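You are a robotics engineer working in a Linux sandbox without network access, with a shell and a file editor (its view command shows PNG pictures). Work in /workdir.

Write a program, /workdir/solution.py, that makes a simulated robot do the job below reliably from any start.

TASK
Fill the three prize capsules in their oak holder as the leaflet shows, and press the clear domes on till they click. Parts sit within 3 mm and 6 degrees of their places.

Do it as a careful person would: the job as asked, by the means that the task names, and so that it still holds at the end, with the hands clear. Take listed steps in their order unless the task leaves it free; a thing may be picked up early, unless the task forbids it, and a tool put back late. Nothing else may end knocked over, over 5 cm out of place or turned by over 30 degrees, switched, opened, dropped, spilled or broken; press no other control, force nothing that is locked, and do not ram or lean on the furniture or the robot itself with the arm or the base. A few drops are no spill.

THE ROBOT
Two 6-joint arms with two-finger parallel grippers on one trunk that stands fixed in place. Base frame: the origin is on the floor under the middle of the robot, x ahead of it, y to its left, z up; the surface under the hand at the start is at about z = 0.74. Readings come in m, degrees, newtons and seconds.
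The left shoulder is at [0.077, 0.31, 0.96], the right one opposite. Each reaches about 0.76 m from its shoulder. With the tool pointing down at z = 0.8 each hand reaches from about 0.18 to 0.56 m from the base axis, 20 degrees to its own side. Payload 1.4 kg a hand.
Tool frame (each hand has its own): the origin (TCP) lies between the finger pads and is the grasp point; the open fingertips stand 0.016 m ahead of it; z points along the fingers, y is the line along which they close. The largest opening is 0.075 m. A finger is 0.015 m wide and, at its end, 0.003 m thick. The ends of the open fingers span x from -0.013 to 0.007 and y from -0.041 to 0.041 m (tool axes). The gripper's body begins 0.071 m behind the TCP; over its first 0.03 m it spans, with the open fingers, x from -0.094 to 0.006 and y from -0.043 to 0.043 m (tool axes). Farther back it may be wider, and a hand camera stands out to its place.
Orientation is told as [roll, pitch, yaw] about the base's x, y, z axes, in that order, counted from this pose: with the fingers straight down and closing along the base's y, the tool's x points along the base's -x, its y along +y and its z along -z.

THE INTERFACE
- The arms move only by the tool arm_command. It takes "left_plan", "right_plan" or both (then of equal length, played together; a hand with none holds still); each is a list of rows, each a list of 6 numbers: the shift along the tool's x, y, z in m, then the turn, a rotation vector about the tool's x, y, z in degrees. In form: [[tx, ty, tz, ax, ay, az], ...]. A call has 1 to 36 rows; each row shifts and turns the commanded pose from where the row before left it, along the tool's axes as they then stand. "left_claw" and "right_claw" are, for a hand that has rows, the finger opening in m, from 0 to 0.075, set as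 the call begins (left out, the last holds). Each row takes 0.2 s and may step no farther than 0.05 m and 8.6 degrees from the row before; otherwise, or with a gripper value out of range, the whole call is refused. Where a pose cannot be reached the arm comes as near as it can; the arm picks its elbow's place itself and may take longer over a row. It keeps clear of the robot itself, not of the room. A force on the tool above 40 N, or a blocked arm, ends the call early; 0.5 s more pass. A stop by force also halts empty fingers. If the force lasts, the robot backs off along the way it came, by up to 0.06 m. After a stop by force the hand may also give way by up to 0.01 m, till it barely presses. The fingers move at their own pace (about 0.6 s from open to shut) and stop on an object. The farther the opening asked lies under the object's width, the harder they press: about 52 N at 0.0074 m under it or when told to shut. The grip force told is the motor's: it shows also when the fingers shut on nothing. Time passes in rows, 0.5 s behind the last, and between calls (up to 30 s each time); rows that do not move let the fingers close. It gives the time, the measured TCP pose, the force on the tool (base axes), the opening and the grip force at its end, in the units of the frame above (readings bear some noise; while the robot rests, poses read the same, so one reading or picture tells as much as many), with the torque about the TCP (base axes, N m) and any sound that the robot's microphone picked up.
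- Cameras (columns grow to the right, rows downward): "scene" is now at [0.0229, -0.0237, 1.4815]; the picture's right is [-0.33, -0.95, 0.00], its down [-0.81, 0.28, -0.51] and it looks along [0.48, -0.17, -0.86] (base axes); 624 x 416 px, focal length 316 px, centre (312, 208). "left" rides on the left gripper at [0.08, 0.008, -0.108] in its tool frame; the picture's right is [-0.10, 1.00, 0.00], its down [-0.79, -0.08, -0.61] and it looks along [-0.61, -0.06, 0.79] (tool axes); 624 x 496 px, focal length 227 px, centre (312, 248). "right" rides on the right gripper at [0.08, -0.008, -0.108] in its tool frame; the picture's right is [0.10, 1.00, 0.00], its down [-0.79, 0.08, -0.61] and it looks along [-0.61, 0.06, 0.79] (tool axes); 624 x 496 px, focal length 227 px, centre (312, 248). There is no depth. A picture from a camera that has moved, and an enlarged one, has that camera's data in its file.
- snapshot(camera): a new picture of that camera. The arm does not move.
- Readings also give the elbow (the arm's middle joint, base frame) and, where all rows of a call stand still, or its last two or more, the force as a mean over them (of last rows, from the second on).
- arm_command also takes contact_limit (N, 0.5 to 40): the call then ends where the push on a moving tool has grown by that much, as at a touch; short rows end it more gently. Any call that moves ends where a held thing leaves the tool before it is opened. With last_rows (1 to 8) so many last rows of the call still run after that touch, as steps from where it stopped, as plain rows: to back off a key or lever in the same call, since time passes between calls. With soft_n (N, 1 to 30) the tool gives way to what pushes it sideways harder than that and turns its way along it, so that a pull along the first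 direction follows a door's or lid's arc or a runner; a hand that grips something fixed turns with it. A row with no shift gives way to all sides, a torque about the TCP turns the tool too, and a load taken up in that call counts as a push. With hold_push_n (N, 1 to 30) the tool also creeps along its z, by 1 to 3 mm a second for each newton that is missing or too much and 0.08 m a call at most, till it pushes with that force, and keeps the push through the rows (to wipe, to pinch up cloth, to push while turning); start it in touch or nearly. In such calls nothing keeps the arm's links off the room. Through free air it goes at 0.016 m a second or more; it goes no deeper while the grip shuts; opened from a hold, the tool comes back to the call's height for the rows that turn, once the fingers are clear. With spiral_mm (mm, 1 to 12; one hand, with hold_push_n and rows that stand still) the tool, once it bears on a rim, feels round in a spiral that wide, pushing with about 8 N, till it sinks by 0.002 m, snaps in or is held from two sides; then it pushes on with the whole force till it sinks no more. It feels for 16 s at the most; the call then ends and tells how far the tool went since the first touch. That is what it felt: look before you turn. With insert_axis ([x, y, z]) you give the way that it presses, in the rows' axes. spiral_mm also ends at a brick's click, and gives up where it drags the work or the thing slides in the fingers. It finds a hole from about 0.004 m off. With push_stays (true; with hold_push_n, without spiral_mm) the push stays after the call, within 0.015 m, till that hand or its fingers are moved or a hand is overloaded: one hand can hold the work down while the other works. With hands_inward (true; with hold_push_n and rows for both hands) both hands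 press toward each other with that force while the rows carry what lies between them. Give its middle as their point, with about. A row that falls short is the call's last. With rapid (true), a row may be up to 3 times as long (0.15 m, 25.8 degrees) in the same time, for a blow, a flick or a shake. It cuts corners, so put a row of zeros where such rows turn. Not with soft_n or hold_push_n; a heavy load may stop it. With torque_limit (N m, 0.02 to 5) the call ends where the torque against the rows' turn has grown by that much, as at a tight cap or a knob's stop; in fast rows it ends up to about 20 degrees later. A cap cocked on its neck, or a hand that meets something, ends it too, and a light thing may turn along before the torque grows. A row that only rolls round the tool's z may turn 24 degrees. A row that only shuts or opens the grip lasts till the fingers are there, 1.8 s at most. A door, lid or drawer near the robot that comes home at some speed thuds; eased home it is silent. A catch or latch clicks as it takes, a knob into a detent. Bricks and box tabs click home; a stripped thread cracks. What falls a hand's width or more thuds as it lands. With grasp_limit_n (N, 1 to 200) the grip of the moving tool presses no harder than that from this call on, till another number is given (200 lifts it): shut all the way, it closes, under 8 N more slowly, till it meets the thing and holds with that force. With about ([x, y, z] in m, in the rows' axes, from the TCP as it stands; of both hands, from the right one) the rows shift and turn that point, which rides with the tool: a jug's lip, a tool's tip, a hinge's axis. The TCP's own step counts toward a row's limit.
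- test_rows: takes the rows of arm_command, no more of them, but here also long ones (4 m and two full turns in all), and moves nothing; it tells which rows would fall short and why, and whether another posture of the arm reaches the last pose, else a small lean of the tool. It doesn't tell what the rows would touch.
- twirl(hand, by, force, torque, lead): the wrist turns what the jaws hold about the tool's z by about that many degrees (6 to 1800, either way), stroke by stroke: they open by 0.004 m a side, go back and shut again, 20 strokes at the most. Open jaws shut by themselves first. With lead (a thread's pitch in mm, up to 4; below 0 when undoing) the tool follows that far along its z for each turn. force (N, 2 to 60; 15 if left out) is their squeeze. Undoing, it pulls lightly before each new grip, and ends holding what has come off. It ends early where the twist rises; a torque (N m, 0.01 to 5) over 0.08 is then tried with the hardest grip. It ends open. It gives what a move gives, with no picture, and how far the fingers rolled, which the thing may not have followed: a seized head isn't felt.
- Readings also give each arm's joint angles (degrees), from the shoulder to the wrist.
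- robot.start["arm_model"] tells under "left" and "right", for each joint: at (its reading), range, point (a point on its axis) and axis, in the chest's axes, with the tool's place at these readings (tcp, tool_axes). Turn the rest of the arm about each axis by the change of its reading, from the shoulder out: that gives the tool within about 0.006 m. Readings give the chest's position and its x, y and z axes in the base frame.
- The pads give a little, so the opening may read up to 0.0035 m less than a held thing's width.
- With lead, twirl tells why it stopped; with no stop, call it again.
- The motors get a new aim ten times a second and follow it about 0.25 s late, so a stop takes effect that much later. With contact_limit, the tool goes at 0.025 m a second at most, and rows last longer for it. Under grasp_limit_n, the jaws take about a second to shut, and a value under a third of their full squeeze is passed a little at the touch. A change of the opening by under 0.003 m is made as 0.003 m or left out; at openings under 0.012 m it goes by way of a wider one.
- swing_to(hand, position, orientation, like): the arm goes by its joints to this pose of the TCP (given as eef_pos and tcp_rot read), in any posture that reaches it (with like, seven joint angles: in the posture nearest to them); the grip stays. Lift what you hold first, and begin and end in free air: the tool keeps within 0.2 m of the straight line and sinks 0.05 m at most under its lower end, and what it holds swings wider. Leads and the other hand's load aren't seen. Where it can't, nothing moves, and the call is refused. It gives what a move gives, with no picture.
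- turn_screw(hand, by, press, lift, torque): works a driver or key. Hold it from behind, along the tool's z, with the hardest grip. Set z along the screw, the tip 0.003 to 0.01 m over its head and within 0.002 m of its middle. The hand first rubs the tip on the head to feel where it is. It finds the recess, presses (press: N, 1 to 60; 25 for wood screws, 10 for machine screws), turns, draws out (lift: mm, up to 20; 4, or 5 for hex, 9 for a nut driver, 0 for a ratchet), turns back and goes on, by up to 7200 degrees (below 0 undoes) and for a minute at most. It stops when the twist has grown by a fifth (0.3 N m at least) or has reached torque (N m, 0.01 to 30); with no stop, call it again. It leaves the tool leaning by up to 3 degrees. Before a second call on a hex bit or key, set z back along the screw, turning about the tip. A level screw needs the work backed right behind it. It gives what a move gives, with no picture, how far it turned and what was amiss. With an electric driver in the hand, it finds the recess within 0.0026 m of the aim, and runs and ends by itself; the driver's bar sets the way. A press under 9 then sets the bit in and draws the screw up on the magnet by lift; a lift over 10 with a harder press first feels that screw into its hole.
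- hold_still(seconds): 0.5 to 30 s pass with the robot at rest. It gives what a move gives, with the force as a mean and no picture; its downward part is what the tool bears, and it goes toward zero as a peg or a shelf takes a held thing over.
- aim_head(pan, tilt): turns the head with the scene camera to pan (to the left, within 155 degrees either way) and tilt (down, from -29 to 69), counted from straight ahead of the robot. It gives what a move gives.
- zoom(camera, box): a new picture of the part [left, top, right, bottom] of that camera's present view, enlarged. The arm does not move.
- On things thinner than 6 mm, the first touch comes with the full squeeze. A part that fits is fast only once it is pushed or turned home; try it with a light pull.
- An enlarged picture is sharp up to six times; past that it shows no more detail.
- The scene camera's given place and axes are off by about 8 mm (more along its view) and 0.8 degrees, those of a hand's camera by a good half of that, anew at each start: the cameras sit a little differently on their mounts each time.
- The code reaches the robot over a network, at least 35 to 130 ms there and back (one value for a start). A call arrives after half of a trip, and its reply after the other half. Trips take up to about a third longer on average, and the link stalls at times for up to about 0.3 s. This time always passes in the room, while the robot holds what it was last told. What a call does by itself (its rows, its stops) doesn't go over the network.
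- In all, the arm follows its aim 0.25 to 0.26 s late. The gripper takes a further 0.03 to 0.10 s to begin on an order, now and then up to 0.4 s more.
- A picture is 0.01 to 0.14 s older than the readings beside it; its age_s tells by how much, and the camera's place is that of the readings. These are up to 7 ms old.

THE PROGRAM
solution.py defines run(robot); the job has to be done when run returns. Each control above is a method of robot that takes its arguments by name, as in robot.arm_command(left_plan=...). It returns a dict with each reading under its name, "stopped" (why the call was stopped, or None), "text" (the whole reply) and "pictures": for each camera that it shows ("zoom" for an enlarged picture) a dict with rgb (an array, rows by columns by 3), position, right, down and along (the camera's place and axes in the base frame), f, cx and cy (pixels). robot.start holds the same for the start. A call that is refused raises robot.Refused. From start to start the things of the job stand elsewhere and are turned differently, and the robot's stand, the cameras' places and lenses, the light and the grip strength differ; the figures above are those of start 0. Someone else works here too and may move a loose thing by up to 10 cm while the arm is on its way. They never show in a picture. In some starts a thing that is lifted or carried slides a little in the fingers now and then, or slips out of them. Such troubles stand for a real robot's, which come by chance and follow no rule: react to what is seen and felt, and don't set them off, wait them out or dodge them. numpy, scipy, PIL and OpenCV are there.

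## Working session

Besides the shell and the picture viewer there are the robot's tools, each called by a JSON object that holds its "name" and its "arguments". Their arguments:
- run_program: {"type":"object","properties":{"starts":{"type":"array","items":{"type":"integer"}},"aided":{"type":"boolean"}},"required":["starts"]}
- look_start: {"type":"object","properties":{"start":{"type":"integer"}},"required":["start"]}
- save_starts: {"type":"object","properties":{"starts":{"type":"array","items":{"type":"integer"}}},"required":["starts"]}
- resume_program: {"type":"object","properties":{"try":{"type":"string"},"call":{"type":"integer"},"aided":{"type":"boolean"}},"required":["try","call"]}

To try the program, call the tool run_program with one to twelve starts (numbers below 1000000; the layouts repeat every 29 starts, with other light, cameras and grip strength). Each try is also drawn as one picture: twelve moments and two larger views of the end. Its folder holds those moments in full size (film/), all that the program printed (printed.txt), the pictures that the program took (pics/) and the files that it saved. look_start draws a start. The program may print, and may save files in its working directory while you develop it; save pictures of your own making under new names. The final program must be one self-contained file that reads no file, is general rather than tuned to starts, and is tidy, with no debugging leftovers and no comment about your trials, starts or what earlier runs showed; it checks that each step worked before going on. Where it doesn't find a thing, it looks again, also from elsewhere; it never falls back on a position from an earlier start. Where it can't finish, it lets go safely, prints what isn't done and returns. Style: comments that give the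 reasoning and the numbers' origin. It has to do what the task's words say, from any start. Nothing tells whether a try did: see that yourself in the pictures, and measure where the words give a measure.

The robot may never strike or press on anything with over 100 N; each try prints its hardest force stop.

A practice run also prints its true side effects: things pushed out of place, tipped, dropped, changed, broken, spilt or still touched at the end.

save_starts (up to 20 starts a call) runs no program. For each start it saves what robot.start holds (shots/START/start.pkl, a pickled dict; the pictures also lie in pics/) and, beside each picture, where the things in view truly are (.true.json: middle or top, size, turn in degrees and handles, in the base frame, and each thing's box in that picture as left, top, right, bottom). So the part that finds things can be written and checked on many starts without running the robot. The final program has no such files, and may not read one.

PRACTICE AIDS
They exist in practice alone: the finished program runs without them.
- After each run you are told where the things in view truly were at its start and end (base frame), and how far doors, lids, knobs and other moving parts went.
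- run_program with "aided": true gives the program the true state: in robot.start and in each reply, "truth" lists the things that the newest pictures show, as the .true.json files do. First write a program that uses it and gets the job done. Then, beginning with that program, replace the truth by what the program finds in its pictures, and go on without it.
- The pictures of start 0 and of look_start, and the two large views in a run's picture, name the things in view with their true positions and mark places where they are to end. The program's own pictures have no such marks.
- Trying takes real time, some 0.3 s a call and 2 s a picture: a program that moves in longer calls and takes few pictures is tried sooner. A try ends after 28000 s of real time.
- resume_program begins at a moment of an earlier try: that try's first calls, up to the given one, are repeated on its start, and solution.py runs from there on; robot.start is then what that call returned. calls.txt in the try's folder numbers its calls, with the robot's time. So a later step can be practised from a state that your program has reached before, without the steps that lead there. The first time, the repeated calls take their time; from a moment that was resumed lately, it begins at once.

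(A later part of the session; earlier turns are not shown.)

```bash
cd /workdir; cat src/g_job.py
```

```text
# ---------------------------------------------------------------- handling

def level(where):
    return upright(where[:3, 3], yaw_of(where))


def sight(view, shape, where, reach, height=1.5, tilt=0.5):
    """Fit a thing that is expected within reach of this pose; height and tilt are in doubt by so much."""
    turns = (-8, 0, 8) if shape in CHARMS.values() else (0,)
    guesses = variants(where, (-1.5 * height, 0, 1.5 * height), turns)
    return hunt(view, shape, guesses, spread(reach / MM, height, tilt, max(turns) + 0.1), reach, 1 * MM)


def in_hand(arm, shape, hold, view):
    """The tool's pose in the axes of the part that it holds, which may have slid since the grasp.

    The fit is made in axes whose y is the fingers' line: flat pads fix the part along that line
    and leave it free to slide and to swivel round it.
    """
    facing = upright([0, 0, 0], heading_of(hold))
    frame = arm.tool @ inverse(hold) @ facing
    view = view.seen_from(frame)
    charm = shape in CHARMS.values()
    guesses = variants(inverse(facing), (-6, -3, 0, 3, 6), (-8, 0, 8) if charm else (0,))
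    sigma = np.r_[np.array([3, 1, 3] if charm else [4, 0.4, 4]) * MM, np.array([1, 2, 4] if charm else [1, 6, 0.1]) * DEG]
    found = None
    for swivel in (0, -10, 10):  # a swivel looks much like a shift, so it is believed only if it fits clearly better
        swivelled = [nudged(guess, [0, 0, 0, 0, swivel * DEG, 0]) for guess in guesses]
        other = hunt(view, shape.lifted if shape is DOME else shape, swivelled, sigma, 6 * MM, 1 * MM)
        if found is None or other.support > found.support + 0.06:
            found = other
        if found.support > 0.9:
            break
    if found.support < (0.3 if shape.clear else 0.45):  # before a light ground, a dome's edges are faint
        raise Trouble("the %s isn't in the hand as it should be" % shape.name)
    return inverse(frame @ found.where) @ arm.tool


def in_mouth(view, seat):
    """Pixels all over the mouth of the cup in this hole."""
    return view.project(apply(seat, np.vstack([ring(radius * MM, CUP_HEIGHT) for radius in (5, 9, 12, 15)])))[None]


def check_grip(arm, shape, hold):
    """The pads give, so the opening may read up to 3.5 mm less than the part's width."""
    if not -4.5 * MM < arm.width - width_across(shape, np.array([heading_of(hold)]))[0] < 3 * MM:
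        raise Trouble("the fingers are %.0f mm apart, which isn't the %s" % (arm.width / MM, shape.name))


def lowest_tip(tool):
    return apply(tool, finger(1, 0)[0])[:, 2].min()


def lower(arm, tool, ready, across, floor=TABLE):
    """Down to the pose, lined up to within across at the height ready above it; False if blocked.

    The fingertips stay above the floor, even if a part that sits high in them has to fall a little.
    """
    above = shifted(tool, UP * ready)
    tool = shifted(tool, UP * max(floor + 2 * MM - lowest_tip(tool), 0))
    arm.line(above, pace=8 * MM)
    if arm.settle(above, across, 2 * MM):
        arm.line(shifted(tool, UP * 6 * MM), pace=5 * MM)  # in one go the soft wrist would dip too far
        if arm.settle(tool, 1.5 * MM, 1.2 * MM) or np.linalg.norm(gap(arm.tool, tool)[:3]) < 4.5 * MM:
            return True  # a touch so late is the ground's
    arm.blocked.append(tool)
    return False


def release(arm, opening):
    arm.open(opening)
    arm.line(shifted(arm.tool, UP * HOVER), pace=10 * MM)


# ---------------------------------------------------------------- the job

class Job:
    """Every step looks first and acts on what it sees, so it can be repeated till it is done."""

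    TRIES = 12
    DIRECT = 5  # a plan that costs more is worth a stop on the way, to change grip or hands

    def __init__(self, robot):
        self.robot, self.head = robot, Head(robot)
        self.arms = [Arm(robot, side) for side in ("left", "right")]
        self.fitted, self.misses, self.room = [], [], None

    # ---- looking

    def park(self, but=None):
        for arm in self.arms:
            if arm is not but:
                arm.park()

    def face_holder(self):
        self.park()
        if not any(self.head.aim(pan, tilt) for pan, tilt in ((0, 58), (0, 52), (12, 60), (-12, 60))):
            raise Trouble("the holder doesn't show")
        return True

    def doubted(self):
        """What the head has taken for a part twice over where the hand then saw none."""
        return [miss for miss in self.misses
                if sum(other.shape is miss.shape and apart(other.where, miss.where) < 8 * MM for other in self.misses) > 1]

    def survey(self, near=0.24, far=0.73):
        self.park()
        view = self.head.panorama(near, far)
        self.room = Room(view, self.head.holder, things_in(view, self.head.holder, self.fitted, self.doubted()))

    def loose(self, shape=None):
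        return [thing for thing in self.room.things[len(self.fitted):] if thing.shape in GRIPS and shape in (None, thing.shape)]

    def find(self, shape):
        """The loose parts of this kind; if the head shows none, it looks wider, and then the hands do."""
        self.survey()
        if not self.loose(shape):
            self.survey(0.12, 0.8)
        for arm in self.arms:
            for tool in arm.viewpoints(self.room.holder, 2):
                if not self.loose(shape):
                    self.park(but=arm)
                    arm.sweep(tool, claw=0.075)
                    view = arm.look(apply(arm.camera, [[-2, -2, 1], [2, 2, 1]]))
                    self.room.things = things_in(view, self.room.holder, self.room.things, self.doubted())
        if not self.loose(shape):
            raise Trouble("no %s shows" % shape.name)
        self.park()
        return [self.close_up(thing) for thing in self.loose(shape)]

    def close_up(self, thing):
        """A charm as the head's sharpest picture shows it, with its loop; other parts as they are."""
        shape, where = thing
        if shape not in CHARMS.values():
            return thing
        view = self.head.look(around(shape, where, 20 * MM)).behind(self.room.without(where).pieces())
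        guesses = variants(where, yaws=np.arange(0, 360 / shape.folds, 12))
        where = level(hunt(view, shape, guesses, spread(5, 0.3, 0.3, 15), 5 * MM, 1 * MM).where)
        ways = ways_round(shape, where)
        return Thing(shape, ways[loop_signs(view, shape, ways).argmax()])

    def see_holder(self, arm, load=()):
        """Where the holder is for this arm just now, backlash and all; it also betters the calibration."""
        holder = self.room.holder
        view = arm.look(around(HOLDER, holder, 5 * MM), self.room.pieces()[1:] + list(load), still=True)
        found = hunt(view, HOLDER, variants(holder, (-2, 0, 2)), spread(3, 2, 0.5, 0.7), 4 * MM, 1 * MM)
        if found.support < 0.65:
            return holder
        seen = inverse(view.camera) @ found.where
        arm.learn(view, found, holder)
        return arm.camera @ seen

    # ---- taking and putting

    def hover(self, arm, tool, opening, thing):
        """Bring the empty hand over this pose; gives where its camera shows the thing from there."""
        shape, where = thing
        self.park(but=arm)
        travel(arm, self.room, shifted(tool, UP * HOVER), opening)
        if self.in_hole(where):
            arm.rest()
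            return level(self.see_holder(arm) @ inverse(self.room.holder) @ where)
        on_holder = where[2, 3] > TABLE + 5 * MM  # then the holder, the room's first piece, hides nothing
        view = arm.look(around(shape, where, 16 * MM), self.room.without(where).pieces()[int(on_holder):])
        if visible_edges(view, shape, where)[-1] < 0.25:
            return where  # what hides it is the holder, and near that the head is right within a millimetre
        found = sight(view, showing(shape, where), where, 14 * MM)
        if shape in UPTURNED:  # the head can't tell which way up it is
            other = sight(view, UPTURNED[shape], where, 14 * MM)
            if other.support > max(found.support + 0.1, 0.5):
                fallen = Thing(UPTURNED[shape], level(other.where))
                self.carry(fallen, best_plan(self.arms, self.room, fallen, fallen.where), self.hand_over)
                raise Trouble("the %s had to be turned over" % shape.name)
        if found.support < 0.5:
            self.misses.append(thing)
            raise Trouble("the %s isn't where the head saw it" % shape.name)
        return level(found.where)

    def in_hole(self, where):
        return any(apart(where, seat) < 3 * MM for seat in seats(self.room.holder))

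    def reach_for(self, thing, plan):
        return self.hover(plan.arm, thing.where @ plan.hold, plan.opening, thing)

    def grip(self, shape, where, plan, force):
        arm, tool = plan.arm, where @ plan.hold
        if not lower(arm, tool, shape.height - GRIPS[shape].tip + 3 * MM, 1.5 * MM):
            raise Trouble("something is in the fingers' way at the %s" % shape.name)
        if self.in_hole(where):  # shut off its middle, the fingers would roll the cup along the hole's wall
            arm.settle(tool, 0.5 * MM, 2 * MM)
        arm.close(force)
        check_grip(arm, shape, plan.hold)

    def carry(self, thing, plan, put):
        """Take the thing and have it put; if that fails with the thing in hand, it goes back on the table."""
        shape, arm = thing.shape, plan.arm
        self.grip(shape, self.reach_for(thing, plan), plan, GRIPS[shape].force)
        self.room = self.room.without(thing.where)
        try:
            arm.line(shifted(arm.tool, UP * HOVER), pace=10 * MM)
            put(shape, plan)
        except Exception:
            arm.note(self.robot.hold_still(seconds=1))
            if arm.holding:
                self.put_back(shape, plan)
            raise

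    def bring(self, shape, plan, rise=HOVER):
        """Carry the held part to just above its goal; gives the hold as it is now."""
        arm = plan.arm
        load = apply(inverse(plan.hold), shape.points[::7])
        travel(arm, self.room, shifted(plan.goal @ plan.hold, UP * rise), arm.width, load)
        check_grip(arm, shape, plan.hold)
        return self.held(arm, shape, plan.hold)

    def held(self, arm, shape, hold):
        return in_hand(arm, shape, hold, arm.look(around(shape, arm.tool @ inverse(hold), 10 * MM)))

    def set_down(self, shape, plan, careful=True):
        arm = plan.arm
        try:
            hold = self.bring(shape, plan)
        except Trouble:
            if careful:
                raise
            hold = plan.hold
        lower(arm, plan.goal @ hold, 8 * MM, 3 * MM)
        release(arm, plan.opening)

    def put_back(self, shape, plan):
        spot = free_spot([plan.arm], self.room)
        facing = plan.arm.chain.azimuth(spot) - heading_of(plan.hold)
        self.set_down(shape, plan._replace(goal=upright(spot[:3, 3], facing)), careful=False)

    def hand_over(self, upturned, plan):
        """One wrist can't turn a part over at the table, so the other hand takes it by its other end."""
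        giver, taker, shape = plan.arm, self.arms[plan.arm is self.arms[0]], upturned.upright
        where, hold = meeting_poses(giver, FLIP @ plan.hold, taker, shape)
        giver.sweep(where @ FLIP @ plan.hold, pace=25 * MM)
        taker.sweep(where @ shifted(hold, UP * 2 * HOVER), claw=plan.opening)
        taker.line(where @ shifted(hold, UP * HOVER))
        view = taker.look(around(shape, where, 25 * MM)).seen_from(where)
        found = sight(view, shape, np.eye(4), 20 * MM, height=6, tilt=2)  # both arms are far from where they were calibrated
        steps = [where @ level(found.where) @ shifted(hold, UP * rise * MM) for rise in (30, 20, 10, 0)]
        if found.support > 0.4 and all(taker.settle(tool, 2 * MM, 2 * MM) for tool in steps):
            taker.close(GRIPS[shape].force)
        empty, end = (giver, -1) if taker.holding else (taker, 1)
        empty.open(plan.opening)
        empty.line(shifted(empty.tool, where[:3, 2] * end * 2 * HOVER))
        empty.park()
        if not taker.holding:
            raise Trouble("the %s hand doesn't get hold of the %s" % (taker.side, shape.name))
        self.put_back(shape, plan._replace(arm=taker, hold=hold))

    def relay(self, thing, goal):
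        """The plan that takes the thing to a free spot, and the dearer of the two legs' costs."""
        others = self.room.without(thing.where)
        spot = free_spot(self.arms, others)
        first = best_plan(self.arms, self.room, thing, spot)
        second = best_plan(self.arms, others, Thing(thing.shape, first.goal), goal)
        return first, max(first.cost, second.cost)

    def is_wedged(self, thing, plan):
        """Whether it is a charm so near something that no finger fits well between."""
        near = self.room.without(thing.where).clearance(apply(thing.where, UP * 6 * MM))
        return thing.shape in CHARMS.values() and plan.cost > 2 * self.DIRECT and near < 30 * MM

    def move_aside(self, thing, plan):
        """Carry the thing to the plan's free spot; a wedged charm is drawn 25 mm clear instead."""
        if self.is_wedged(thing, plan):
            ways = ring(25 * MM, 0, count=24)
            paths = apply(thing.where, UP * 6 * MM) + ways * np.linspace(0.2, 1, 5)[:, None, None]
            self.slide(thing, ways[self.room.without(thing.where).clearance(paths).sum(0).argmax()], thing)
        else:
            self.carry(thing, plan, self.set_down)

    def slide(self, charm, way, mark):
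        """Slide the charm with the shut fingers' tip; gives False if the tip didn't get down to it.

        Leaning by about 32 degrees, the fingers' wedge has 6 mm of room all round in a cup's mouth.
        mark is a thing that shows on the way down.
        """
        corner, top = np.array([6, 0, 16.5]) * MM, apply(charm.where, UP * (charm.shape.height + 2 * MM))
        arm, tool = easiest_pose(self.arms, self.room.without(mark.where), top, corner, (28, 32, 36), 0)
        seen = self.hover(arm, tool, 0, mark)
        reached = lower(arm, shifted(tool, gap(mark.where, seen)[:3]), 14 * MM, 1 * MM)
        if reached:
            arm.rub(way)
        elif self.in_hole(mark.where):  # it has come down on its edge, and so stands higher
            arm.stir(way)
        return reached

    def deliver(self, things, goal, put):
        """Take one of these things to the goal, or else half way; gives whether it got there."""
        plans = [best_plan(self.arms, self.room, thing, goal) for thing in things]
        thing, plan = min(zip(things, plans), key=lambda pair: pair[1].cost)
        if plan.cost > self.DIRECT:
            first, cost = self.relay(thing, goal)
            if cost < plan.cost - 1 or self.is_wedged(thing, first):
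                self.move_aside(thing, first)
                return False
        if plan.cost > 40:
            raise Trouble("no hand gets at the %s" % thing.shape.name)
        self.carry(thing, plan, put)
        return True

    # ---- step 0: calibration, and parts that the filled holder would shield

    def calibrate(self, arm):
        self.survey()
        arm.calibrate(self.room)
        return True

    def clear_shielded(self):
        self.survey()
        spot = free_spot(self.arms, self.room)
        for thing in map(self.close_up, self.loose()):
            done = [(CUPS["pink"], 0), (DOME, CUP_SHOULDER)][:1 + (thing.shape is DOME)]
            later = self.room.having(self.room.things + [Thing(shape, shifted(seat, UP * rise))
                                                         for seat in seats(self.room.holder) for shape, rise in done])
            now, then = (best_plan(self.arms, room, thing, spot) for room in (self.room, later))
            if then.cost > max(self.DIRECT, now.cost + 2) or self.is_wedged(thing, now):
                self.move_aside(thing, now)
                return False
        return True

    # ---- step 1: the cups

    def fit_cup(self, cup, seat):
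        self.forget(cup)
        if not self.in_place(cup.seated, seat):
            if not (self.deliver(self.find(cup), seat, self.put_cup) and self.in_place(cup.seated, seat)):
                return False
        self.fitted.append(Thing(cup, seat))
        return True

    def forget(self, shape):
        self.fitted = [thing for thing in self.fitted if thing.shape is not shape]

    def in_place(self, shape, where):
        """Whether the head shows the thing right there; a cup on its hole's rim would look 5 mm off."""
        self.park()
        view = self.head.look(around(shape, where, 20 * MM))
        found = sight(view, shape, where, 6 * MM, height=0.2)
        coloured = search(view, shape, found.where, 0, 1 * MM)[0] > 0.35
        return found.support > 0.6 and apart(found.where, where) < 2 * MM and coloured

    def put_cup(self, cup, plan):
        arm, holder = plan.arm, self.room.holder
        hold = self.bring(cup, plan, HOLE_DEPTH + 30 * MM)
        self.see_holder(arm, placed(cup, arm.tool @ inverse(hold)))
        # The hole has 1 mm of play. A camera errs most along its line of sight, so a cup that
        # stops on the rim is aimed off that way first, and then across.
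        for aside in np.array([[0, 0, 0], [-1, 0, 0], [1, 0, 0], [0, -1, 0], [0, 1, 0]]) * 1.2 * MM:
            view = self.look_at_both(arm, cup, hold, plan.goal)
            hold = in_hand(arm, cup, plan.hold, view)
            found = sight(view.behind(view.blockers + self.room.pieces()[1:] + placed(cup, arm.tool @ inverse(hold))),
                          HOLDER, holder, 4 * MM)
            if found.support < 0.5:
                raise Trouble("the %s's hole doesn't show" % cup.name)
            tool = shifted(plan.goal, gap(plan.goal, found.where @ inverse(holder) @ plan.goal)[:3]) @ hold
            tool = shifted(tool, turn(UP * heading_of(tool)) @ aside)
            if lower(arm, tool, HOLE_DEPTH + 3 * MM, 0.6 * MM, TABLE + HOLDER_HEIGHT):
                return release(arm, plan.opening - 4 * MM)
            arm.line(shifted(tool, UP * (HOLE_DEPTH + 30 * MM)))
        raise Trouble("the %s doesn't go into its hole" % cup.name)

    def look_at_both(self, arm, shape, hold, goal):
        """One picture of the held part and its goal, so that the arm's errors drop out between them."""
        return arm.look(np.vstack([around(shape, where, 4 * MM) for where in (arm.tool @ inverse(hold), shifted(goal, -UP * 6 * MM))]))

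    # ---- step 2: the charms

    def fit_charm(self, charm, cup, seat):
        """Fingers that fit round a charm don't fit into the cup, so it is let go in the mouth.

        It may bounce. Its place is then put right with a fingertip, its turn by turning the cup.
        """
        self.forget(charm)
        if not self.fit_cup(cup, seat):
            return False
        if not self.filled(charm, seat):
            self.deliver(self.find(charm), shifted(seat, UP * CUP_HEIGHT), self.put_charm)
            return False
        aim, slid = np.zeros(3), False
        for attempt in range(14):
            # Most of the task's 3 mm and 6 degrees is kept back: the cup has 1 mm of play in its
            # hole, and the dome's click may jolt the charm by as much, and by 3 degrees.
            near, straight = (0.8 + 0.07 * attempt) * MM, (2 + 0.1 * attempt) * DEG
            way, where = self.way_home(self.top_view(seat), charm, seat, range(360 // charm.folds))
            angle = wrap(yaw_of(seat) - yaw_of(where))
            if np.linalg.norm(way) < near and abs(angle) < straight:
                # A charm that leans on the wall may look well placed from one side, but not from two.
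                way, where = self.way_home(self.mouth_view(seat), charm, seat, [-angle / DEG])
                if np.linalg.norm(way) < near + 0.7 * MM:
                    self.fitted.append(Thing(charm, where))
                    return True
            if np.linalg.norm(way) < near:
                self.turn_cup(seat, angle)
            else:  # part of a slide's miss comes again, so the next aims off by a third of it
                aim = (aim + way / 3) * slid
                slid = self.slide(Thing(charm, where), way + aim, Thing(cup, seat))
        return False

    def way_home(self, view, charm, seat, yaws):
        """The level shift from the charm to the middle of its cup, and its pose."""
        cup = Thing(self.cup_at(seat), self.see_cup(view, seat))
        where = charm_in(view, charm, cup, yaws)
        return gap(where, cup.where)[:3] * [1, 1, 0], where

    def mouth_view(self, seat):
        self.park()
        return self.head.look(around(CUPS["pink"], seat, 10 * MM))

    def top_view(self, seat):
        """A hand's view into the cup from nearly straight above, squared up by the holder."""
        sight_line = self.arms[0].mount[:3, 3] * [1, 0, 1] + UP * 0.16
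        arm, tool = easiest_pose(self.arms, self.room, seat[:3, 3] + UP * 10 * MM, sight_line, (4, 8, 12, 16), 0.03)
        self.park(but=arm)
        travel(arm, self.room, tool, 0.03)
        arm.rest()
        holder = self.see_holder(arm)
        view = arm.look(around(CUPS["pink"], seat, 8 * MM), still=True)
        view.camera = self.room.holder @ inverse(holder) @ view.camera
        return view

    def filled(self, charm, seat):
        """Seen from the head, a charm fills about a third of the mouth."""
        view = self.mouth_view(seat)
        return sample(view.likeness(charm), in_mouth(view, seat)).mean() > 0.1

    def cup_at(self, seat):
        return next(shape for shape, where in self.fitted if shape in CUPS.values() and apart(where, seat) < 5 * MM)

    def see_cup(self, view, goal, load=()):
        """The pose of the cup under the goal, as this view of the hand's has it."""
        seat = upright([*goal[:2, 3], TABLE + SEAT], yaw_of(self.room.holder))
        cup = self.cup_at(seat).seated
        found = sight(view.behind(view.blockers + list(load)), cup, seat, 4 * MM, height=0.7)
        if found.support < 0.5:
            raise Trouble("the %s doesn't show in its hole" % cup.name)
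        return found.where

    def put_charm(self, charm, plan):
        arm = plan.arm
        hold = self.bring(charm, plan, rise=20 * MM)
        self.see_holder(arm, placed(charm, arm.tool @ inverse(hold)))
        hold, goal = self.line_up(charm, plan, hold, 6 * MM)
        # The fingertips stay just above the rim: opened in the mouth, they would wedge and lift the cup.
        tool = goal @ hold
        tool = shifted(tool, UP * (goal[2, 3] + 1.5 * MM - lowest_tip(tool)))
        arm.line(tool, pace=4 * MM)
        if not arm.settle(tool, 0.5 * MM, 1.2 * MM):
            raise Trouble("the %s doesn't get over its cup" % charm.name)
        release(arm, arm.width + 4 * MM)

    def line_up(self, shape, plan, hold, rise):
        """Hold the part this far above its goal on a cup; gives hold and goal as they show from there."""
        arm = plan.arm
        near = shifted(plan.goal @ hold, UP * rise)
        arm.line(near, pace=8 * MM)
        arm.settle(near, 1.5 * MM, 2 * MM)
        view = self.look_at_both(arm, shape, hold, plan.goal)
        hold = in_hand(arm, shape, plan.hold, view)
        cup = self.see_cup(view, plan.goal, [] if shape.clear else placed(shape, arm.tool @ inverse(hold)))
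        return hold, upright(cup[:3, 3] + UP * (plan.goal[2, 3] - TABLE - SEAT), yaw_of(plan.goal))

    def turn_cup(self, seat, angle):
        cup = self.cup_at(seat)
        plan, angle = turning_plan(self.arms, self.room, Thing(cup, seat), angle)
        arm = plan.arm
        where = self.reach_for(Thing(cup, seat), plan)
        self.grip(cup, where, plan, 12)
        hold = inverse(where) @ arm.tool
        for share in np.linspace(0, 1, int(abs(angle) / (12 * DEG)) + 2)[1:]:
            arm.line(where @ upright([0, 0, 0], angle * share) @ hold)
        release(arm, plan.opening)

    # ---- step 3: the domes

    def fit_dome(self, charm, cup, seat):
        dome = Thing(DOME, shifted(seat, UP * CUP_SHOULDER))
        covered = self.covered(seat)
        if covered and not any(arm.clicked for arm in self.arms):
            self.press_dome(dome)
            return False
        for arm in self.arms:
            arm.clicked = False
        if covered:
            self.fitted.append(dome)
        elif self.still_home(charm, seat) or self.fit_charm(charm, cup, seat):
            self.deliver(self.find(DOME), dome.where, self.put_dome)
        return covered

    def covered(self, seat):
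        """A dome is milky: it takes the chroma in the mouth from about 0.6 down to 0.1."""
        view = self.mouth_view(seat)
        return np.median(sample(view.chroma, in_mouth(view, seat))) < 0.33

    def still_home(self, charm, seat):
        """A last look at the charm, as nothing can be put right under a dome; from the head its loop is too small."""
        if not self.filled(charm, seat):
            return False
        way, where = self.way_home(self.mouth_view(seat), charm, seat, range(-15, 16))
        angle = wrap((yaw_of(where) - yaw_of(seat)) * charm.folds) / charm.folds
        return np.linalg.norm(way) < 2.2 * MM and abs(angle) < 4.5 * DEG

    def put_dome(self, dome, plan):
        hold = self.bring(dome, plan)
        self.see_holder(plan.arm, placed(dome, plan.arm.tool @ inverse(hold)))
        self.drop_dome(plan, hold, 14 * MM)

    def drop_dome(self, plan, hold, rise):
        """Held, a dome jams on the spigot's edge; let go just above it, it slides on by itself."""
        arm = plan.arm
        hold, goal = self.line_up(DOME, plan, hold, rise)
        tool = shifted(goal @ hold, UP * 8.5 * MM)
        arm.line(tool, pace=4 * MM)
        if not arm.settle(tool, 0.4 * MM, 1.2 * MM):
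            raise Trouble("the dome doesn't get over its cup")
        release(arm, plan.opening - 4 * MM)

    def press_dome(self, dome):
        """Push fits go home under 6 to 30 N; the grip has to be firm enough to pass that on."""
        self.survey()
        self.room.things.append(dome)
        plan = best_plan(self.arms, self.room, dome, dome.where)._replace(goal=dome.where)
        where = self.reach_for(dome, plan)
        self.grip(DOME, shifted(where, UP * 2 * MM), plan, 40)
        plan.arm.press(where[:3, 3], (6, 12, 16, 19, 22, 25, 28, 32))
        if plan.arm.clicked:
            release(plan.arm, plan.opening)
        else:  # it sits askew: up and on again, but by less than the hole's depth, as the cup may come along
            self.drop_dome(plan, plan.hold, 8 * MM)

    # ---- all steps

    def steps(self):
        """The steps in the leaflet's order, as (what it brings about, method, arguments)."""
        yield "the holder found", self.face_holder, ()
        for arm in self.arms:
            yield "the %s arm calibrated" % arm.side, self.calibrate, (arm,)
        yield "all parts within reach", self.clear_shielded, ()
        places = list(zip(LEAFLET, seats(self.head.holder)))
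        for (colour, _), seat in places:
            yield "the %s cup in its hole" % colour, self.fit_cup, (CUPS[colour], seat)
        for (colour, charm), seat in places:
            yield "the %s in the %s cup" % (charm, colour), self.fit_charm, (CHARMS[charm], CUPS[colour], seat)
        for (colour, charm), seat in places:
            yield "a dome clicked on the %s cup" % colour, self.fit_dome, (CHARMS[charm], CUPS[colour], seat)

    def achieve(self, step, arguments):
        for arm in self.arms:
            arm.blocked = []
        for _ in range(self.TRIES):
            try:
                if step(*arguments):
                    return True
            except Exception as trouble:  # a refused call, or a fit that breaks down, is met the same way
                print("Trying again:", trouble)
                self.let_go()
        return False

    def let_go(self):
        """Whatever the fingers are still shut on stands on something, or is gone."""
        for arm in self.arms:
            if arm.holding:
                arm.open(arm.width + 10 * MM)


def run(robot):
    job = Job(robot)
    for aim, step, arguments in job.steps():
        if not job.achieve(step, arguments):
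            print("Not done: %s, and what comes after it." % aim)
            break
    else:
        print("Done: three capsules are filled and clicked shut.")
    job.park()
```

```bash
cd /workdir; cat src/e_table.py src/f_plan.py
```

```text
# ---------------------------------------------------------------- the table

Thing = namedtuple("Thing", "shape where")


def over_holder(holder, where, margin=0):
    return np.linalg.norm(np.maximum(np.abs((inverse(holder) @ where)[:2, 3]) - HOLDER_HALF, 0)) <= margin


def seats(holder):
    """The poses of the three cups in their holes, from left to right."""
    return [holder @ pose([0, k * HOLE_PITCH, SEAT]) for k in (1, 0, -1)]


def resting(view, pixel, shape, holder):
    """Where a thing may stand whose middle shows at this pixel: in a hole, else on or off the holder."""
    foot = {level: upright(view.on_level(pixel, TABLE + level + shape.height / 2) - UP * shape.height / 2)
            for level in (0, SEAT, HOLDER_HEIGHT)}
    if shape in CUPS.values() and any(apart(seat, foot[SEAT]) < 12 * MM for seat in seats(holder)):
        return foot[SEAT]
    return foot[HOLDER_HEIGHT if over_holder(holder, foot[HOLDER_HEIGHT]) else 0]


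def showing(shape, where):
    """The model that fits a thing at that height: a cup in a hole doesn't show its foot."""
    in_hole = abs(where[2, 3] - TABLE - SEAT) < HOLE_DEPTH / 2
    return shape.seated if in_hole and shape in CUPS.values() else shape


def coloured_finds(view, shape, holder):
    """The places where a patch of this thing's colour and size has its outline too: (score, pose)."""
    mask = cv2.morphologyEx(np.uint8(view.likeness(shape) > 0.5), cv2.MORPH_CLOSE, np.ones((3, 3)))
    masks, yaws, finds = [mask], (0,), []
    if shape in CHARMS.values():  # oak is nearly orange or yellow, so a patch may run on over the holder
        masks.append(mask * np.uint8(cv2.erode(view.uncovered(placed(HOLDER, holder)), np.ones((3, 3)))))
        yaws = np.arange(0, 360 / shape.folds, 18)
    patches = [np.c_[stats[1:, cv2.CC_STAT_AREA], middles[1:] + 0.5]
               for _, _, stats, middles in map(cv2.connectedComponentsWithStats, masks)]
    for area, *middle in np.unique(np.vstack(patches), axis=0):
        place = resting(view, middle, shape, holder)
        radius = shape.radius * view.scale(place[:3, 3])
        if radius > 3 and 0.12 < area / (np.pi * radius ** 2) < 2 and np.linalg.norm(place[:2, 3]) < 0.9:
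            seen = view if place[2, 3] < TABLE + MM else view.behind([])
            finds.append(max((search(seen, showing(shape, place), guess, 8 * MM, 1 * MM)
                              for guess in variants(place, yaws=yaws)), key=lambda find: find[0]))
    return finds


def round_finds(view):
    """The places on the table where grey edges run like a dome's: (score, pose)."""
    block = 30 * MM  # within so much, the outline's perspective hardly changes
    blocks = np.array([[x, y, TABLE] for x in np.arange(0.18, 0.8, 2 * block) for y in np.arange(-0.6, 0.61, 2 * block)])
    finds = [search(view, DOME, upright(middle), block, 2 * MM) for middle in blocks[view.shows(view.project(blocks), -20)]]
    finds = [search(view, DOME, where, 3 * MM, 1 * MM) for score, where in finds if score > 0.3]
    kept = []
    for score, where in sorted(finds, key=lambda find: -find[0]):
        grey = np.median(sample(view.chroma, view.project(apply(where, DOME.pieces[1]))[None])) < 0.2
        if grey and all(apart(where, other) > 1.5 * DOME.radius for _, other in kept):
            kept.append((score, where))
    return kept


def bare_table(view):
    """Mask of the table top: the largest smooth grey area, with the shadows that lie on it."""
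    grey = cv2.GaussianBlur(view.tone.mean(2), (0, 0), 0.7)
    plain = view.chroma < 0.2
    smooth = plain & (np.hypot(*np.gradient(grey)) < 0.22)
    _, labels, stats, _ = cv2.connectedComponentsWithStats(np.uint8(smooth), connectivity=4)
    table = labels == 1 + stats[1:, cv2.CC_STAT_AREA].argmax()
    usual = cv2.blur(grey * table, (61, 61)) / (cv2.blur(np.float32(table), (61, 61)) + 1e-3)
    shadows = plain & (grey < usual)
    return cv2.morphologyEx(np.uint8(table | shadows), cv2.MORPH_CLOSE, np.ones((7, 7)))


def things_in(view, holder, known, doubted):
    """The known things and those that show besides: cups, charms, domes on the table, the tube.

    doubted are things that a closer look has shown not to be there.
    """
    ground = np.float32(np.maximum(bare_table(view), 1 - view.uncovered(placed(HOLDER, holder))))
    things = list(known)

    def credit(shape, score, where):
        """The leaflets show the same things; the real ones have the table all round them."""
        surround = view.project(apply(where, ring(shape.radius + 12 * MM, shape.height / 2)))
        share = sample(ground, surround[None]).mean()
        taken = things + [thing for thing in doubted if thing.shape is shape]
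        free = all(apart(where, other) > max(shape.radius, taker.radius) for taker, other in taken)
        sunk = where[2, 3] < TABLE + MM and over_holder(holder, where, shape.radius / 2)
        hole = shape in CHARMS.values() and any(apart(where, seat) < HOLE_RADIUS for seat in seats(holder))
        return score * min(1, share / 0.8) * (free and not sunk and not hole)

    hidden = view.behind(view.blockers + placed(HOLDER, holder))
    for shape in (*CUPS.values(), *CHARMS.values()):
        if all(thing.shape is not shape for thing in things):
            finds = [(credit(shape, *find), find[1]) for find in coloured_finds(hidden, shape, holder)]
            score, where = max(finds, key=lambda find: find[0], default=(0, None))
            if score > 0.3:
                things.append(Thing(shape, where))
    hidden = view.behind(hidden.blockers + [piece for thing in things for piece in placed(*thing)])
    for score, where in round_finds(hidden):
        # A dome is lightest in its middle. The tube's collar, 76 mm up, is dark there; so is its shadow.
        middle, rim, beside = (np.median(sample(view.tone, view.project(apply(where, ring(radius * MM, 13 * MM)))[None]))
                               for radius in (4, 17, 34))
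        foot = view.on_level(view.project(where[:3, 3] + UP * 12 * MM), TABLE + 76 * MM) - UP * 76 * MM
        tube_score, tube = search(hidden, TUBE, upright(foot), 8 * MM, 1 * MM)
        if tube_score > 0.55 and rim > middle and not over_holder(holder, tube, 3 * TUBE.radius):
            things.append(Thing(TUBE, tube))
        elif credit(DOME, score, where) > 0.5 and middle > 0.95 * beside:
            things.append(Thing(DOME, where))
    return things


class Room:
    """What stands on the table: the holder, the known things and a height map of all the rest."""

    CELL, CORNER, CELLS = 4 * MM, np.array([0.0, -0.8]), (225, 400)
    LEVELS = np.array([3, 8, 15, 25, 40, 60, 80, 110, 150, 200]) * MM

    def __init__(self, view, holder, things):
        self.holder, self.things = holder, things
        known = placed(HOLDER, holder) + [piece for thing in things for piece in placed(*thing)]
        clutter = (1 - bare_table(view)) * cv2.erode(view.uncovered(known), np.ones((7, 7)))
        clutter = cv2.morphologyEx(clutter, cv2.MORPH_OPEN, np.ones((5, 5)))
        # One picture gives no heights, but nothing floats: a column can only be filled as far up
        # as it is all clutter in the picture.
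        cells = self.CORNER + self.CELL * np.stack(np.indices(self.CELLS), -1)
        filled, self.distances = np.ones(self.CELLS, bool), []
        for level in self.LEVELS[:-1]:
            pixels = view.project(np.dstack([cells, np.full(self.CELLS, TABLE + level)]))
            filled &= (sample(clutter, pixels) > 0.5) & (view.shows(pixels) | bool(self.distances))
            self.distances.append(np.minimum(cv2.distanceTransform(np.uint8(~filled), cv2.DIST_L2, 5), 1e3) * self.CELL)

    def having(self, things):
        room = copy.copy(self)
        room.things = things
        return room

    def without(self, where):
        """The room less what stands right at that place."""
        return self.having([thing for thing in self.things if apart(thing.where, where) > 10 * MM])

    def pieces(self):
        return placed(HOLDER, self.holder) + [piece for thing in self.things for piece in placed(*thing)]

    def clearance(self, points):
        """How far each point is from the nearest thing (below 0: inside one)."""
        def distance(beside, above):
            return np.hypot(np.maximum(beside, 0), np.maximum(above, 0)) + np.minimum(np.maximum(beside, above), 0)

        height = points[..., 2] - TABLE
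        beyond = np.abs(apply(inverse(self.holder), points)[..., :2]) - HOLDER_HALF
        nearest = distance(distance(beyond[..., 0], beyond[..., 1]), height - HOLDER_HEIGHT)
        # test_rows tells that the robot keeps its hands some 14 mm off this box round its own base.
        nearest = np.minimum(nearest, distance(points[..., 0] - 0.17, points[..., 2] - 0.84) - 14 * MM)
        for shape, where in self.things:
            beside = np.linalg.norm(points[..., :2] - where[:2, 3], axis=-1) - shape.radius
            nearest = np.minimum(nearest, distance(beside, points[..., 2] - where[2, 3] - shape.height))
        cell = np.clip(np.int32((points[..., :2] - self.CORNER) / self.CELL + 0.5), 0, np.array(self.CELLS) - 1)
        for beside, top in zip(self.distances, self.LEVELS[1:]):
            nearest = np.minimum(nearest, distance(beside[cell[..., 0], cell[..., 1]], height - top))
        return nearest


class Head:
    """The head camera. The holder, level on the table, fixes its pose and so the world's frame."""

    def __init__(self, robot):
        self.robot, self.holder = robot, None

    def aim(self, pan, tilt):
        """Turn the head and find the holder from there; gives whether it was found."""
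        self.robot.aim_head(pan=pan, tilt=tilt)
        self.robot.hold_still(seconds=0.5)
        wide = self.robot.snapshot(camera="scene")["pictures"]["scene"]
        self.camera, self.lens = given_camera(wide), (wide["f"], np.array([wide["cx"], wide["cy"]]))
        view = View(wide, self.camera)
        guesses = [guess for y in (-0.15, 0.15)
                   for guess in variants(upright([0.46, y, TABLE]), yaws=range(-40, 41, 4))]
        rough = max((search(view, HOLDER, guess, 0.15, 5 * MM) for guess in guesses), key=lambda f: f[0])[1]
        picture = self.picture(around(HOLDER, rough, 50 * MM))
        self.gains = white_balance(picture)
        found = hunt(View(picture, self.camera), HOLDER, variants(rough, (-16, -8, 0, 8, 16), (-2, 0, 2)),
                     spread(20, 12, 0.8, 3), 12 * MM, 2 * MM)
        if found.support < 0.6:
            return False
        if self.holder is None:
            self.holder = upright([*found.where[:2, 3], TABLE], yaw_of(found.where))
        self.camera = self.holder @ inverse(found.where) @ self.camera
        return True

    def picture(self, points):
        return enlarged(self.robot, "scene", self.camera, *self.lens, points)

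    def look(self, points):
        return View(self.picture(points), self.camera, self.gains)

    def panorama(self, near, far):
        """The table from x = near to far, put together from two enlarged pictures."""
        ends = apply(inverse(self.camera), [[near, 0, TABLE], [far, 0, TABLE]])
        top, bottom = np.sort(ends[:, 1] / ends[:, 2])  # as tangents, like the width
        width = 1.49 * (bottom - top)  # a picture is half again as wide as it is high
        halves = [[[start, top, 1], [start + width, bottom, 1]] for start in (0.01 - width, -0.01)]
        pictures = [self.picture(apply(self.camera, corners)) for corners in halves]
        return View(stitched(pictures), self.camera, white_balance(pictures[0]))


def stitched(pictures):
    """Pictures of one camera, from left to right, as one; each is exposed like its neighbour."""
    first = pictures[0]
    focal, (rows, columns) = first["f"], first["rgb"].shape[:2]
    whole = np.zeros((rows, int(first["cx"] - pictures[-1]["cx"] * focal / pictures[-1]["f"]) + columns - 1, 3), np.float32)
    for picture in pictures:
        scale = focal / picture["f"]
        shift = np.array([first["cx"], first["cy"]]) - scale * np.array([picture["cx"], picture["cy"]]) + (scale - 1) / 2
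        tile = cv2.warpAffine(np.float32(picture["rgb"]), np.c_[scale * np.eye(2), shift], whole.shape[1::-1],
                              flags=cv2.INTER_CUBIC, borderMode=cv2.BORDER_REPLICATE)
        left = max(int(shift[0]) + 2, 0) * (picture is not first)
        if left:
            tile *= np.median(whole[:, left:left + 4], (0, 1)) / np.median(tile[:, left:left + 4], (0, 1))
        whole[:, left:] = tile[:, left:]
    return dict(first, rgb=np.maximum(whole, 0))


# ---------------------------------------------------------------- grasps

# tip: height of the fingertips over the part's foot; touch: of the middle of the gripped wall.
# A cup is gripped by its band, with the tips 4 mm above the holder when it is in its hole.
# The forces hold these parts of a few grams firmly and squash them by about a millimetre.
Grip = namedtuple("Grip", "tip touch spare force")
GRIPS = {DOME: Grip(3 * MM, 8 * MM, 14 * MM, 25),
         **{cup: Grip(13 * MM, 18 * MM, 14 * MM, 25) for cup in CUPS.values()},
         **{charm: Grip(3 * MM, 7 * MM, 14 * MM, 14) for charm in CHARMS.values()},
         UPTURNED[DOME]: Grip(16 * MM, 22 * MM, 14 * MM, 25),
         **{UPTURNED[cup]: Grip(5 * MM, 10 * MM, 14 * MM, 25) for cup in CUPS.values()}}
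LEANS = np.arange(8, 49, 4) * DEG  # a lean lengthens the reach; past 50 degrees the camera nears the table
HOVER = 35 * MM  # this far above its grasp, the hand clears the part and sees it well


def grasp(shape, lean):
    """The tool's pose in the axes of a part that it grips at heading 0.

    The fingers are wedges of 42 degrees; the part's axis goes through the wedge's middle.
    """
    axes, grip = hand_axes(0, lean), GRIPS[shape]
    near, far = np.array([[6, 0, 16.5], [-5, 0, 16.5]]) * MM @ axes.T  # the tip's two corners
    z = grip.tip - min(near[2], far[2])
    front = far[0] + (grip.touch - z - far[2]) * np.tan(42 * DEG - lean)
    back = near[0] - (grip.touch - z - near[2]) * np.tan(lean)
    return pose([-(front + back) / 2, 0, z], axes)


def width_across(shape, headings):
    """How wide the part is between fingers at these headings (in its own axes)."""
    return np.ptp(shape.points[:, :2] @ np.array([-np.sin(headings), np.cos(headings)]), axis=0)


def hold_at(shape, heading, lean):
    """The tool's pose in the axes of a part that it grips at this heading, midway between its sides."""
    facing = upright([0, 0, 0], heading)
    across = shape.points @ facing[:3, 1]
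    return facing @ shifted(grasp(shape, lean), [0, (across.min() + across.max()) / 2, 0])


def hand_points(opening):
    """Points all over the hand, in tool axes, and how much room each needs besides."""
    fingers = [(1 - share) * piece[:4] + share * piece[4:] for side in (1, -1)
               for piece in finger(side, opening)[:3] for share in (0, 0.5)]
    fingers = np.vstack(fingers + [(cut[:2] + cut[2:]) / 2 for cut in fingers])
    body = np.array([[x, y, z] for x in (-94, -45, 6) for y in (-45, 0, 45) for z in (-65, -100)]) * MM
    stalk, camera = np.array([[[30, 0, -119], [60, 0, -119]], [[89, 9, -119], [89, -9, -119]]]) * MM
    parts = (fingers, body, stalk, camera)
    return np.vstack(parts), np.repeat([0, 6 * MM, 10 * MM, 18 * MM], [len(part) for part in parts])


def hand_clearance(room, tools, opening, load=np.zeros((0, 3))):
    """For each pose, how near the hand and its load (points in tool axes) come to anything."""
    points, needs = hand_points(opening)
    points = np.vstack([points, load]) @ tools[:, :3, :3].transpose(0, 2, 1) + tools[:, None, :3, 3]
    return (room.clearance(points) - np.r_[needs, np.zeros(len(load))]).min(1)


def awkwardness(arm, room, tools, opening):
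    """A cost for each of these poses of the hand, which also has to get there from 6 cm above.

    A cost of 1 is what 12 degrees to a joint's stop, or 3 mm to the next thing, is worth.
    """
    ease = arm.ease(np.vstack([tools, tools + pose(UP * 0.06) - np.eye(4)])).reshape(2, -1).min(0)
    clearance = hand_clearance(room, tools, opening) / MM
    cost = (12 * DEG / ease) ** 2 + 9 / np.maximum(clearance, 0.7) ** 2 + 10 * np.maximum(0.7 - clearance, 0)
    # The arm is calibrated round a lean of 20 degrees and a straight wrist.
    lean, twist = np.arccos(-tools[:, 2, 2].clip(-1, 1)), wrap(heading_of(tools) - arm.chain.azimuth(tools))
    cost += ((lean - 20 * DEG) / (16 * DEG)) ** 2 + (twist / (80 * DEG)) ** 2
    for blocked in arm.blocked:  # what was in the way may not show, so the next try comes from another side
        shift, swing = tools[:, :3, 3] - blocked[:3, 3], tools[:, :3, :3] - blocked[:3, :3]
        cost += 2 * np.exp(-(shift ** 2).sum(1) / (30 * MM) ** 2 - (swing ** 2).sum((1, 2)) / 2 / (25 * DEG) ** 2)
    return np.where(ease > 2 * DEG, cost, np.inf)


def holding_costs(arm, room, shape, where, headings, opening):
    """The cost of each lean (rows) and heading (columns) of the hand with the part at this place."""
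    tools = np.array([where @ hold_at(shape, heading - yaw_of(where), lean) for lean in LEANS for heading in headings])
    return awkwardness(arm, room.without(where), tools, opening).reshape(len(LEANS), len(headings))


def easiest_pose(arms, room, point, offset, leans, opening):
    """The arm and tool pose that most easily bring the offset (in tool axes) onto the point."""
    axes = [hand_axes(heading * DEG, lean * DEG) for heading in range(-180, 180, 10) for lean in leans]
    tools = np.array([pose(point - rotation @ offset, rotation) for rotation in axes])
    costs = np.array([awkwardness(arm, room, tools, opening) + arm.parked for arm in arms])
    if costs.min() > 40:
        raise Trouble("no hand gets to the cup")
    side, best = np.unravel_index(costs.argmin(), costs.shape)
    return arms[side], tools[best]


# One way to take a part and put it down: hold is the tool's pose in the part's axes, goal the
# part's pose where it is put.
Plan = namedtuple("Plan", "cost arm hold opening goal")


def plan_with(arm, room, thing, goal):
    """The least awkward way for this arm to take the thing to the goal; the lean stays the same."""
    shape, where = thing
    fan = np.arange(-110, 111, 10) * DEG
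    taking, putting = arm.chain.azimuth(where) + fan, arm.chain.azimuth(goal) + fan
    extra = 0
    if shape in CHARMS.values():
        # Flat pads turn a charm till it lies with its narrow way between them.
        ways = np.arange(0, 360, 2) * DEG
        widths = width_across(shape, ways)
        steady = ways[(widths <= np.roll(widths, 1)) & (widths < np.roll(widths, -1))]
        taking = yaw_of(where) + steady
        # What is left of the turn has to be made up by turning the cup.
        extra = np.abs(wrap(putting - steady[:, None] - yaw_of(goal))) / (40 * DEG)
        extra = extra + (width_across(shape, steady)[:, None] - widths.min()) / (3 * MM)
    widths = width_across(shape, taking - yaw_of(where))
    opening = widths.max() + GRIPS[shape].spare
    costs = (holding_costs(arm, room, shape, where, taking, opening)[:, :, None] + extra
             + holding_costs(arm, room, shape, goal, putting, opening - 4 * MM)[:, None, :])
    lean, take, put = np.unravel_index(costs.argmin(), costs.shape)
    heading = taking[take] - yaw_of(where)
    return Plan(costs.min(), arm, hold_at(shape, heading, LEANS[lean]),
                widths[take] + GRIPS[shape].spare, upright(goal[:3, 3], putting[put] - heading))


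def best_plan(arms, room, thing, goal):
    return min((plan_with(arm, room, thing, goal) for arm in arms), key=lambda plan: plan.cost)


def turning_plan(arms, room, thing, angle):
    """The least awkward way to turn a cup where it stands, and by how much of the angle."""
    angle = np.clip(angle, -75 * DEG, 75 * DEG)
    opening, plans = 2 * thing.shape.radius + GRIPS[thing.shape].spare - 4 * MM, []
    for arm in arms:
        fan = arm.chain.azimuth(thing.where) + np.arange(-80, 81, 10) * DEG - angle / 2
        costs = np.max([holding_costs(arm, room, *thing, fan + angle * share, opening) for share in (0, 0.5, 1)], 0)
        lean, first = np.unravel_index(costs.argmin(), costs.shape)
        hold = hold_at(thing.shape, fan[first] - yaw_of(thing.where), LEANS[lean])
        plans.append(Plan(costs.min(), arm, hold, opening, thing.where))
    plan = min(plans, key=lambda plan: plan.cost)
    return (plan, angle) if plan.cost < 6 or abs(angle) < 20 * DEG else turning_plan(arms, room, thing, 0.6 * angle)


def meeting_poses(giver, given, taker, shape):
    """The part's pose in the air at which the taker gets it most easily, and the taker's hold.

    given is the giver's hold. The hands come from opposite ends, with their fingers crosswise.
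    """
    draws = np.random.default_rng(0).uniform(-1, 1, (5000, 6)) * [0.07, 0.1, 0.02, 40 * DEG, np.pi, 40 * DEG]
    lying = turn([np.sign(taker.chain.points[0, 1]) * -90 * DEG, 0, 0])  # with its top toward the taker
    places = np.array([pose(draw[:3] + [0.38, 0, TABLE + 0.2], turn(draw[3:] * [1, 0, 1]) @ lying @ turn(UP * draw[4]))
                       for draw in draws])
    places = places[np.argsort(-giver.ease(places @ given))[:400]]
    holds = [hold_at(shape, heading_of(given) + side * 90 * DEG, lean * DEG) for side in (1, -1) for lean in (16, 28, 40)]
    ease = [[taker.ease(places @ shifted(hold, UP * back)) for hold in holds] for back in (0, 2 * HOVER)]
    ease = np.minimum(np.min(ease, 0), giver.ease(places @ given))
    hold, place = np.unravel_index(ease.argmax(), ease.shape)
    return places[place], holds[hold]


def free_spot(arms, room):
    """A place on the table with room all round, which these arms reach well."""
    spots = np.array([[x, y, TABLE] for x in np.arange(0.3, 0.46, 0.01) for y in np.arange(-0.4, 0.41, 0.01)])
    bases = np.array([arm.chain.points[0, :2] for arm in arms])
    stretch = np.abs(np.linalg.norm(spots[:, None, :2] - bases, axis=2) - 0.42).max(1)
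    return upright(spots[(np.minimum(room.clearance(spots), 0.07) - 0.3 * stretch).argmax()], yaw_of(room.holder))


def travel(arm, room, tool, opening, load=np.zeros((0, 3))):
    """Up and back as far as need be, across, and on to the pose.

    On the move the arm is up to a centimetre off its path; twice that is kept clear.
    """
    here, options = arm.tool, []
    for radius, height in product((1, 0.55, 0.45), np.arange(min(here[2, 3], tool[2, 3]), TABLE + 0.25, 0.01)):
        corners = np.array([here, arm.tucked(here, height, radius), arm.tucked(tool, height, radius), tool])
        joints, reached = arm.joints_for(corners)
        legs = [arm.tools_at(np.linspace(*leg), arm.errors) for leg in zip(joints, joints[1:], (5, 25, 5))]
        way = np.vstack(legs)
        needed = np.minimum(np.min([[apart(end, step) for step in way] for end in (here, tool)], 0) / 3, 20 * MM)
        lacking = np.r_[needed - hand_clearance(room, way, opening, load), height - 15 * MM - legs[1][:, 2, 3]]
        options.append((np.maximum(lacking, 0).sum() + (not reached.all()), corners))
        if options[-1][0] == 0:
            break
    _, leaving, arriving, _ = min(options, key=lambda option: option[0])[1]
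    if np.abs(leaving - here).max() > 2 * MM:
        arm.line(leaving)
    arm.sweep(arriving, **({"pace": 25 * MM} if len(load) else {"claw": opening}))
    if np.abs(arriving - tool).max() > 2 * MM:
        arm.line(tool)
```

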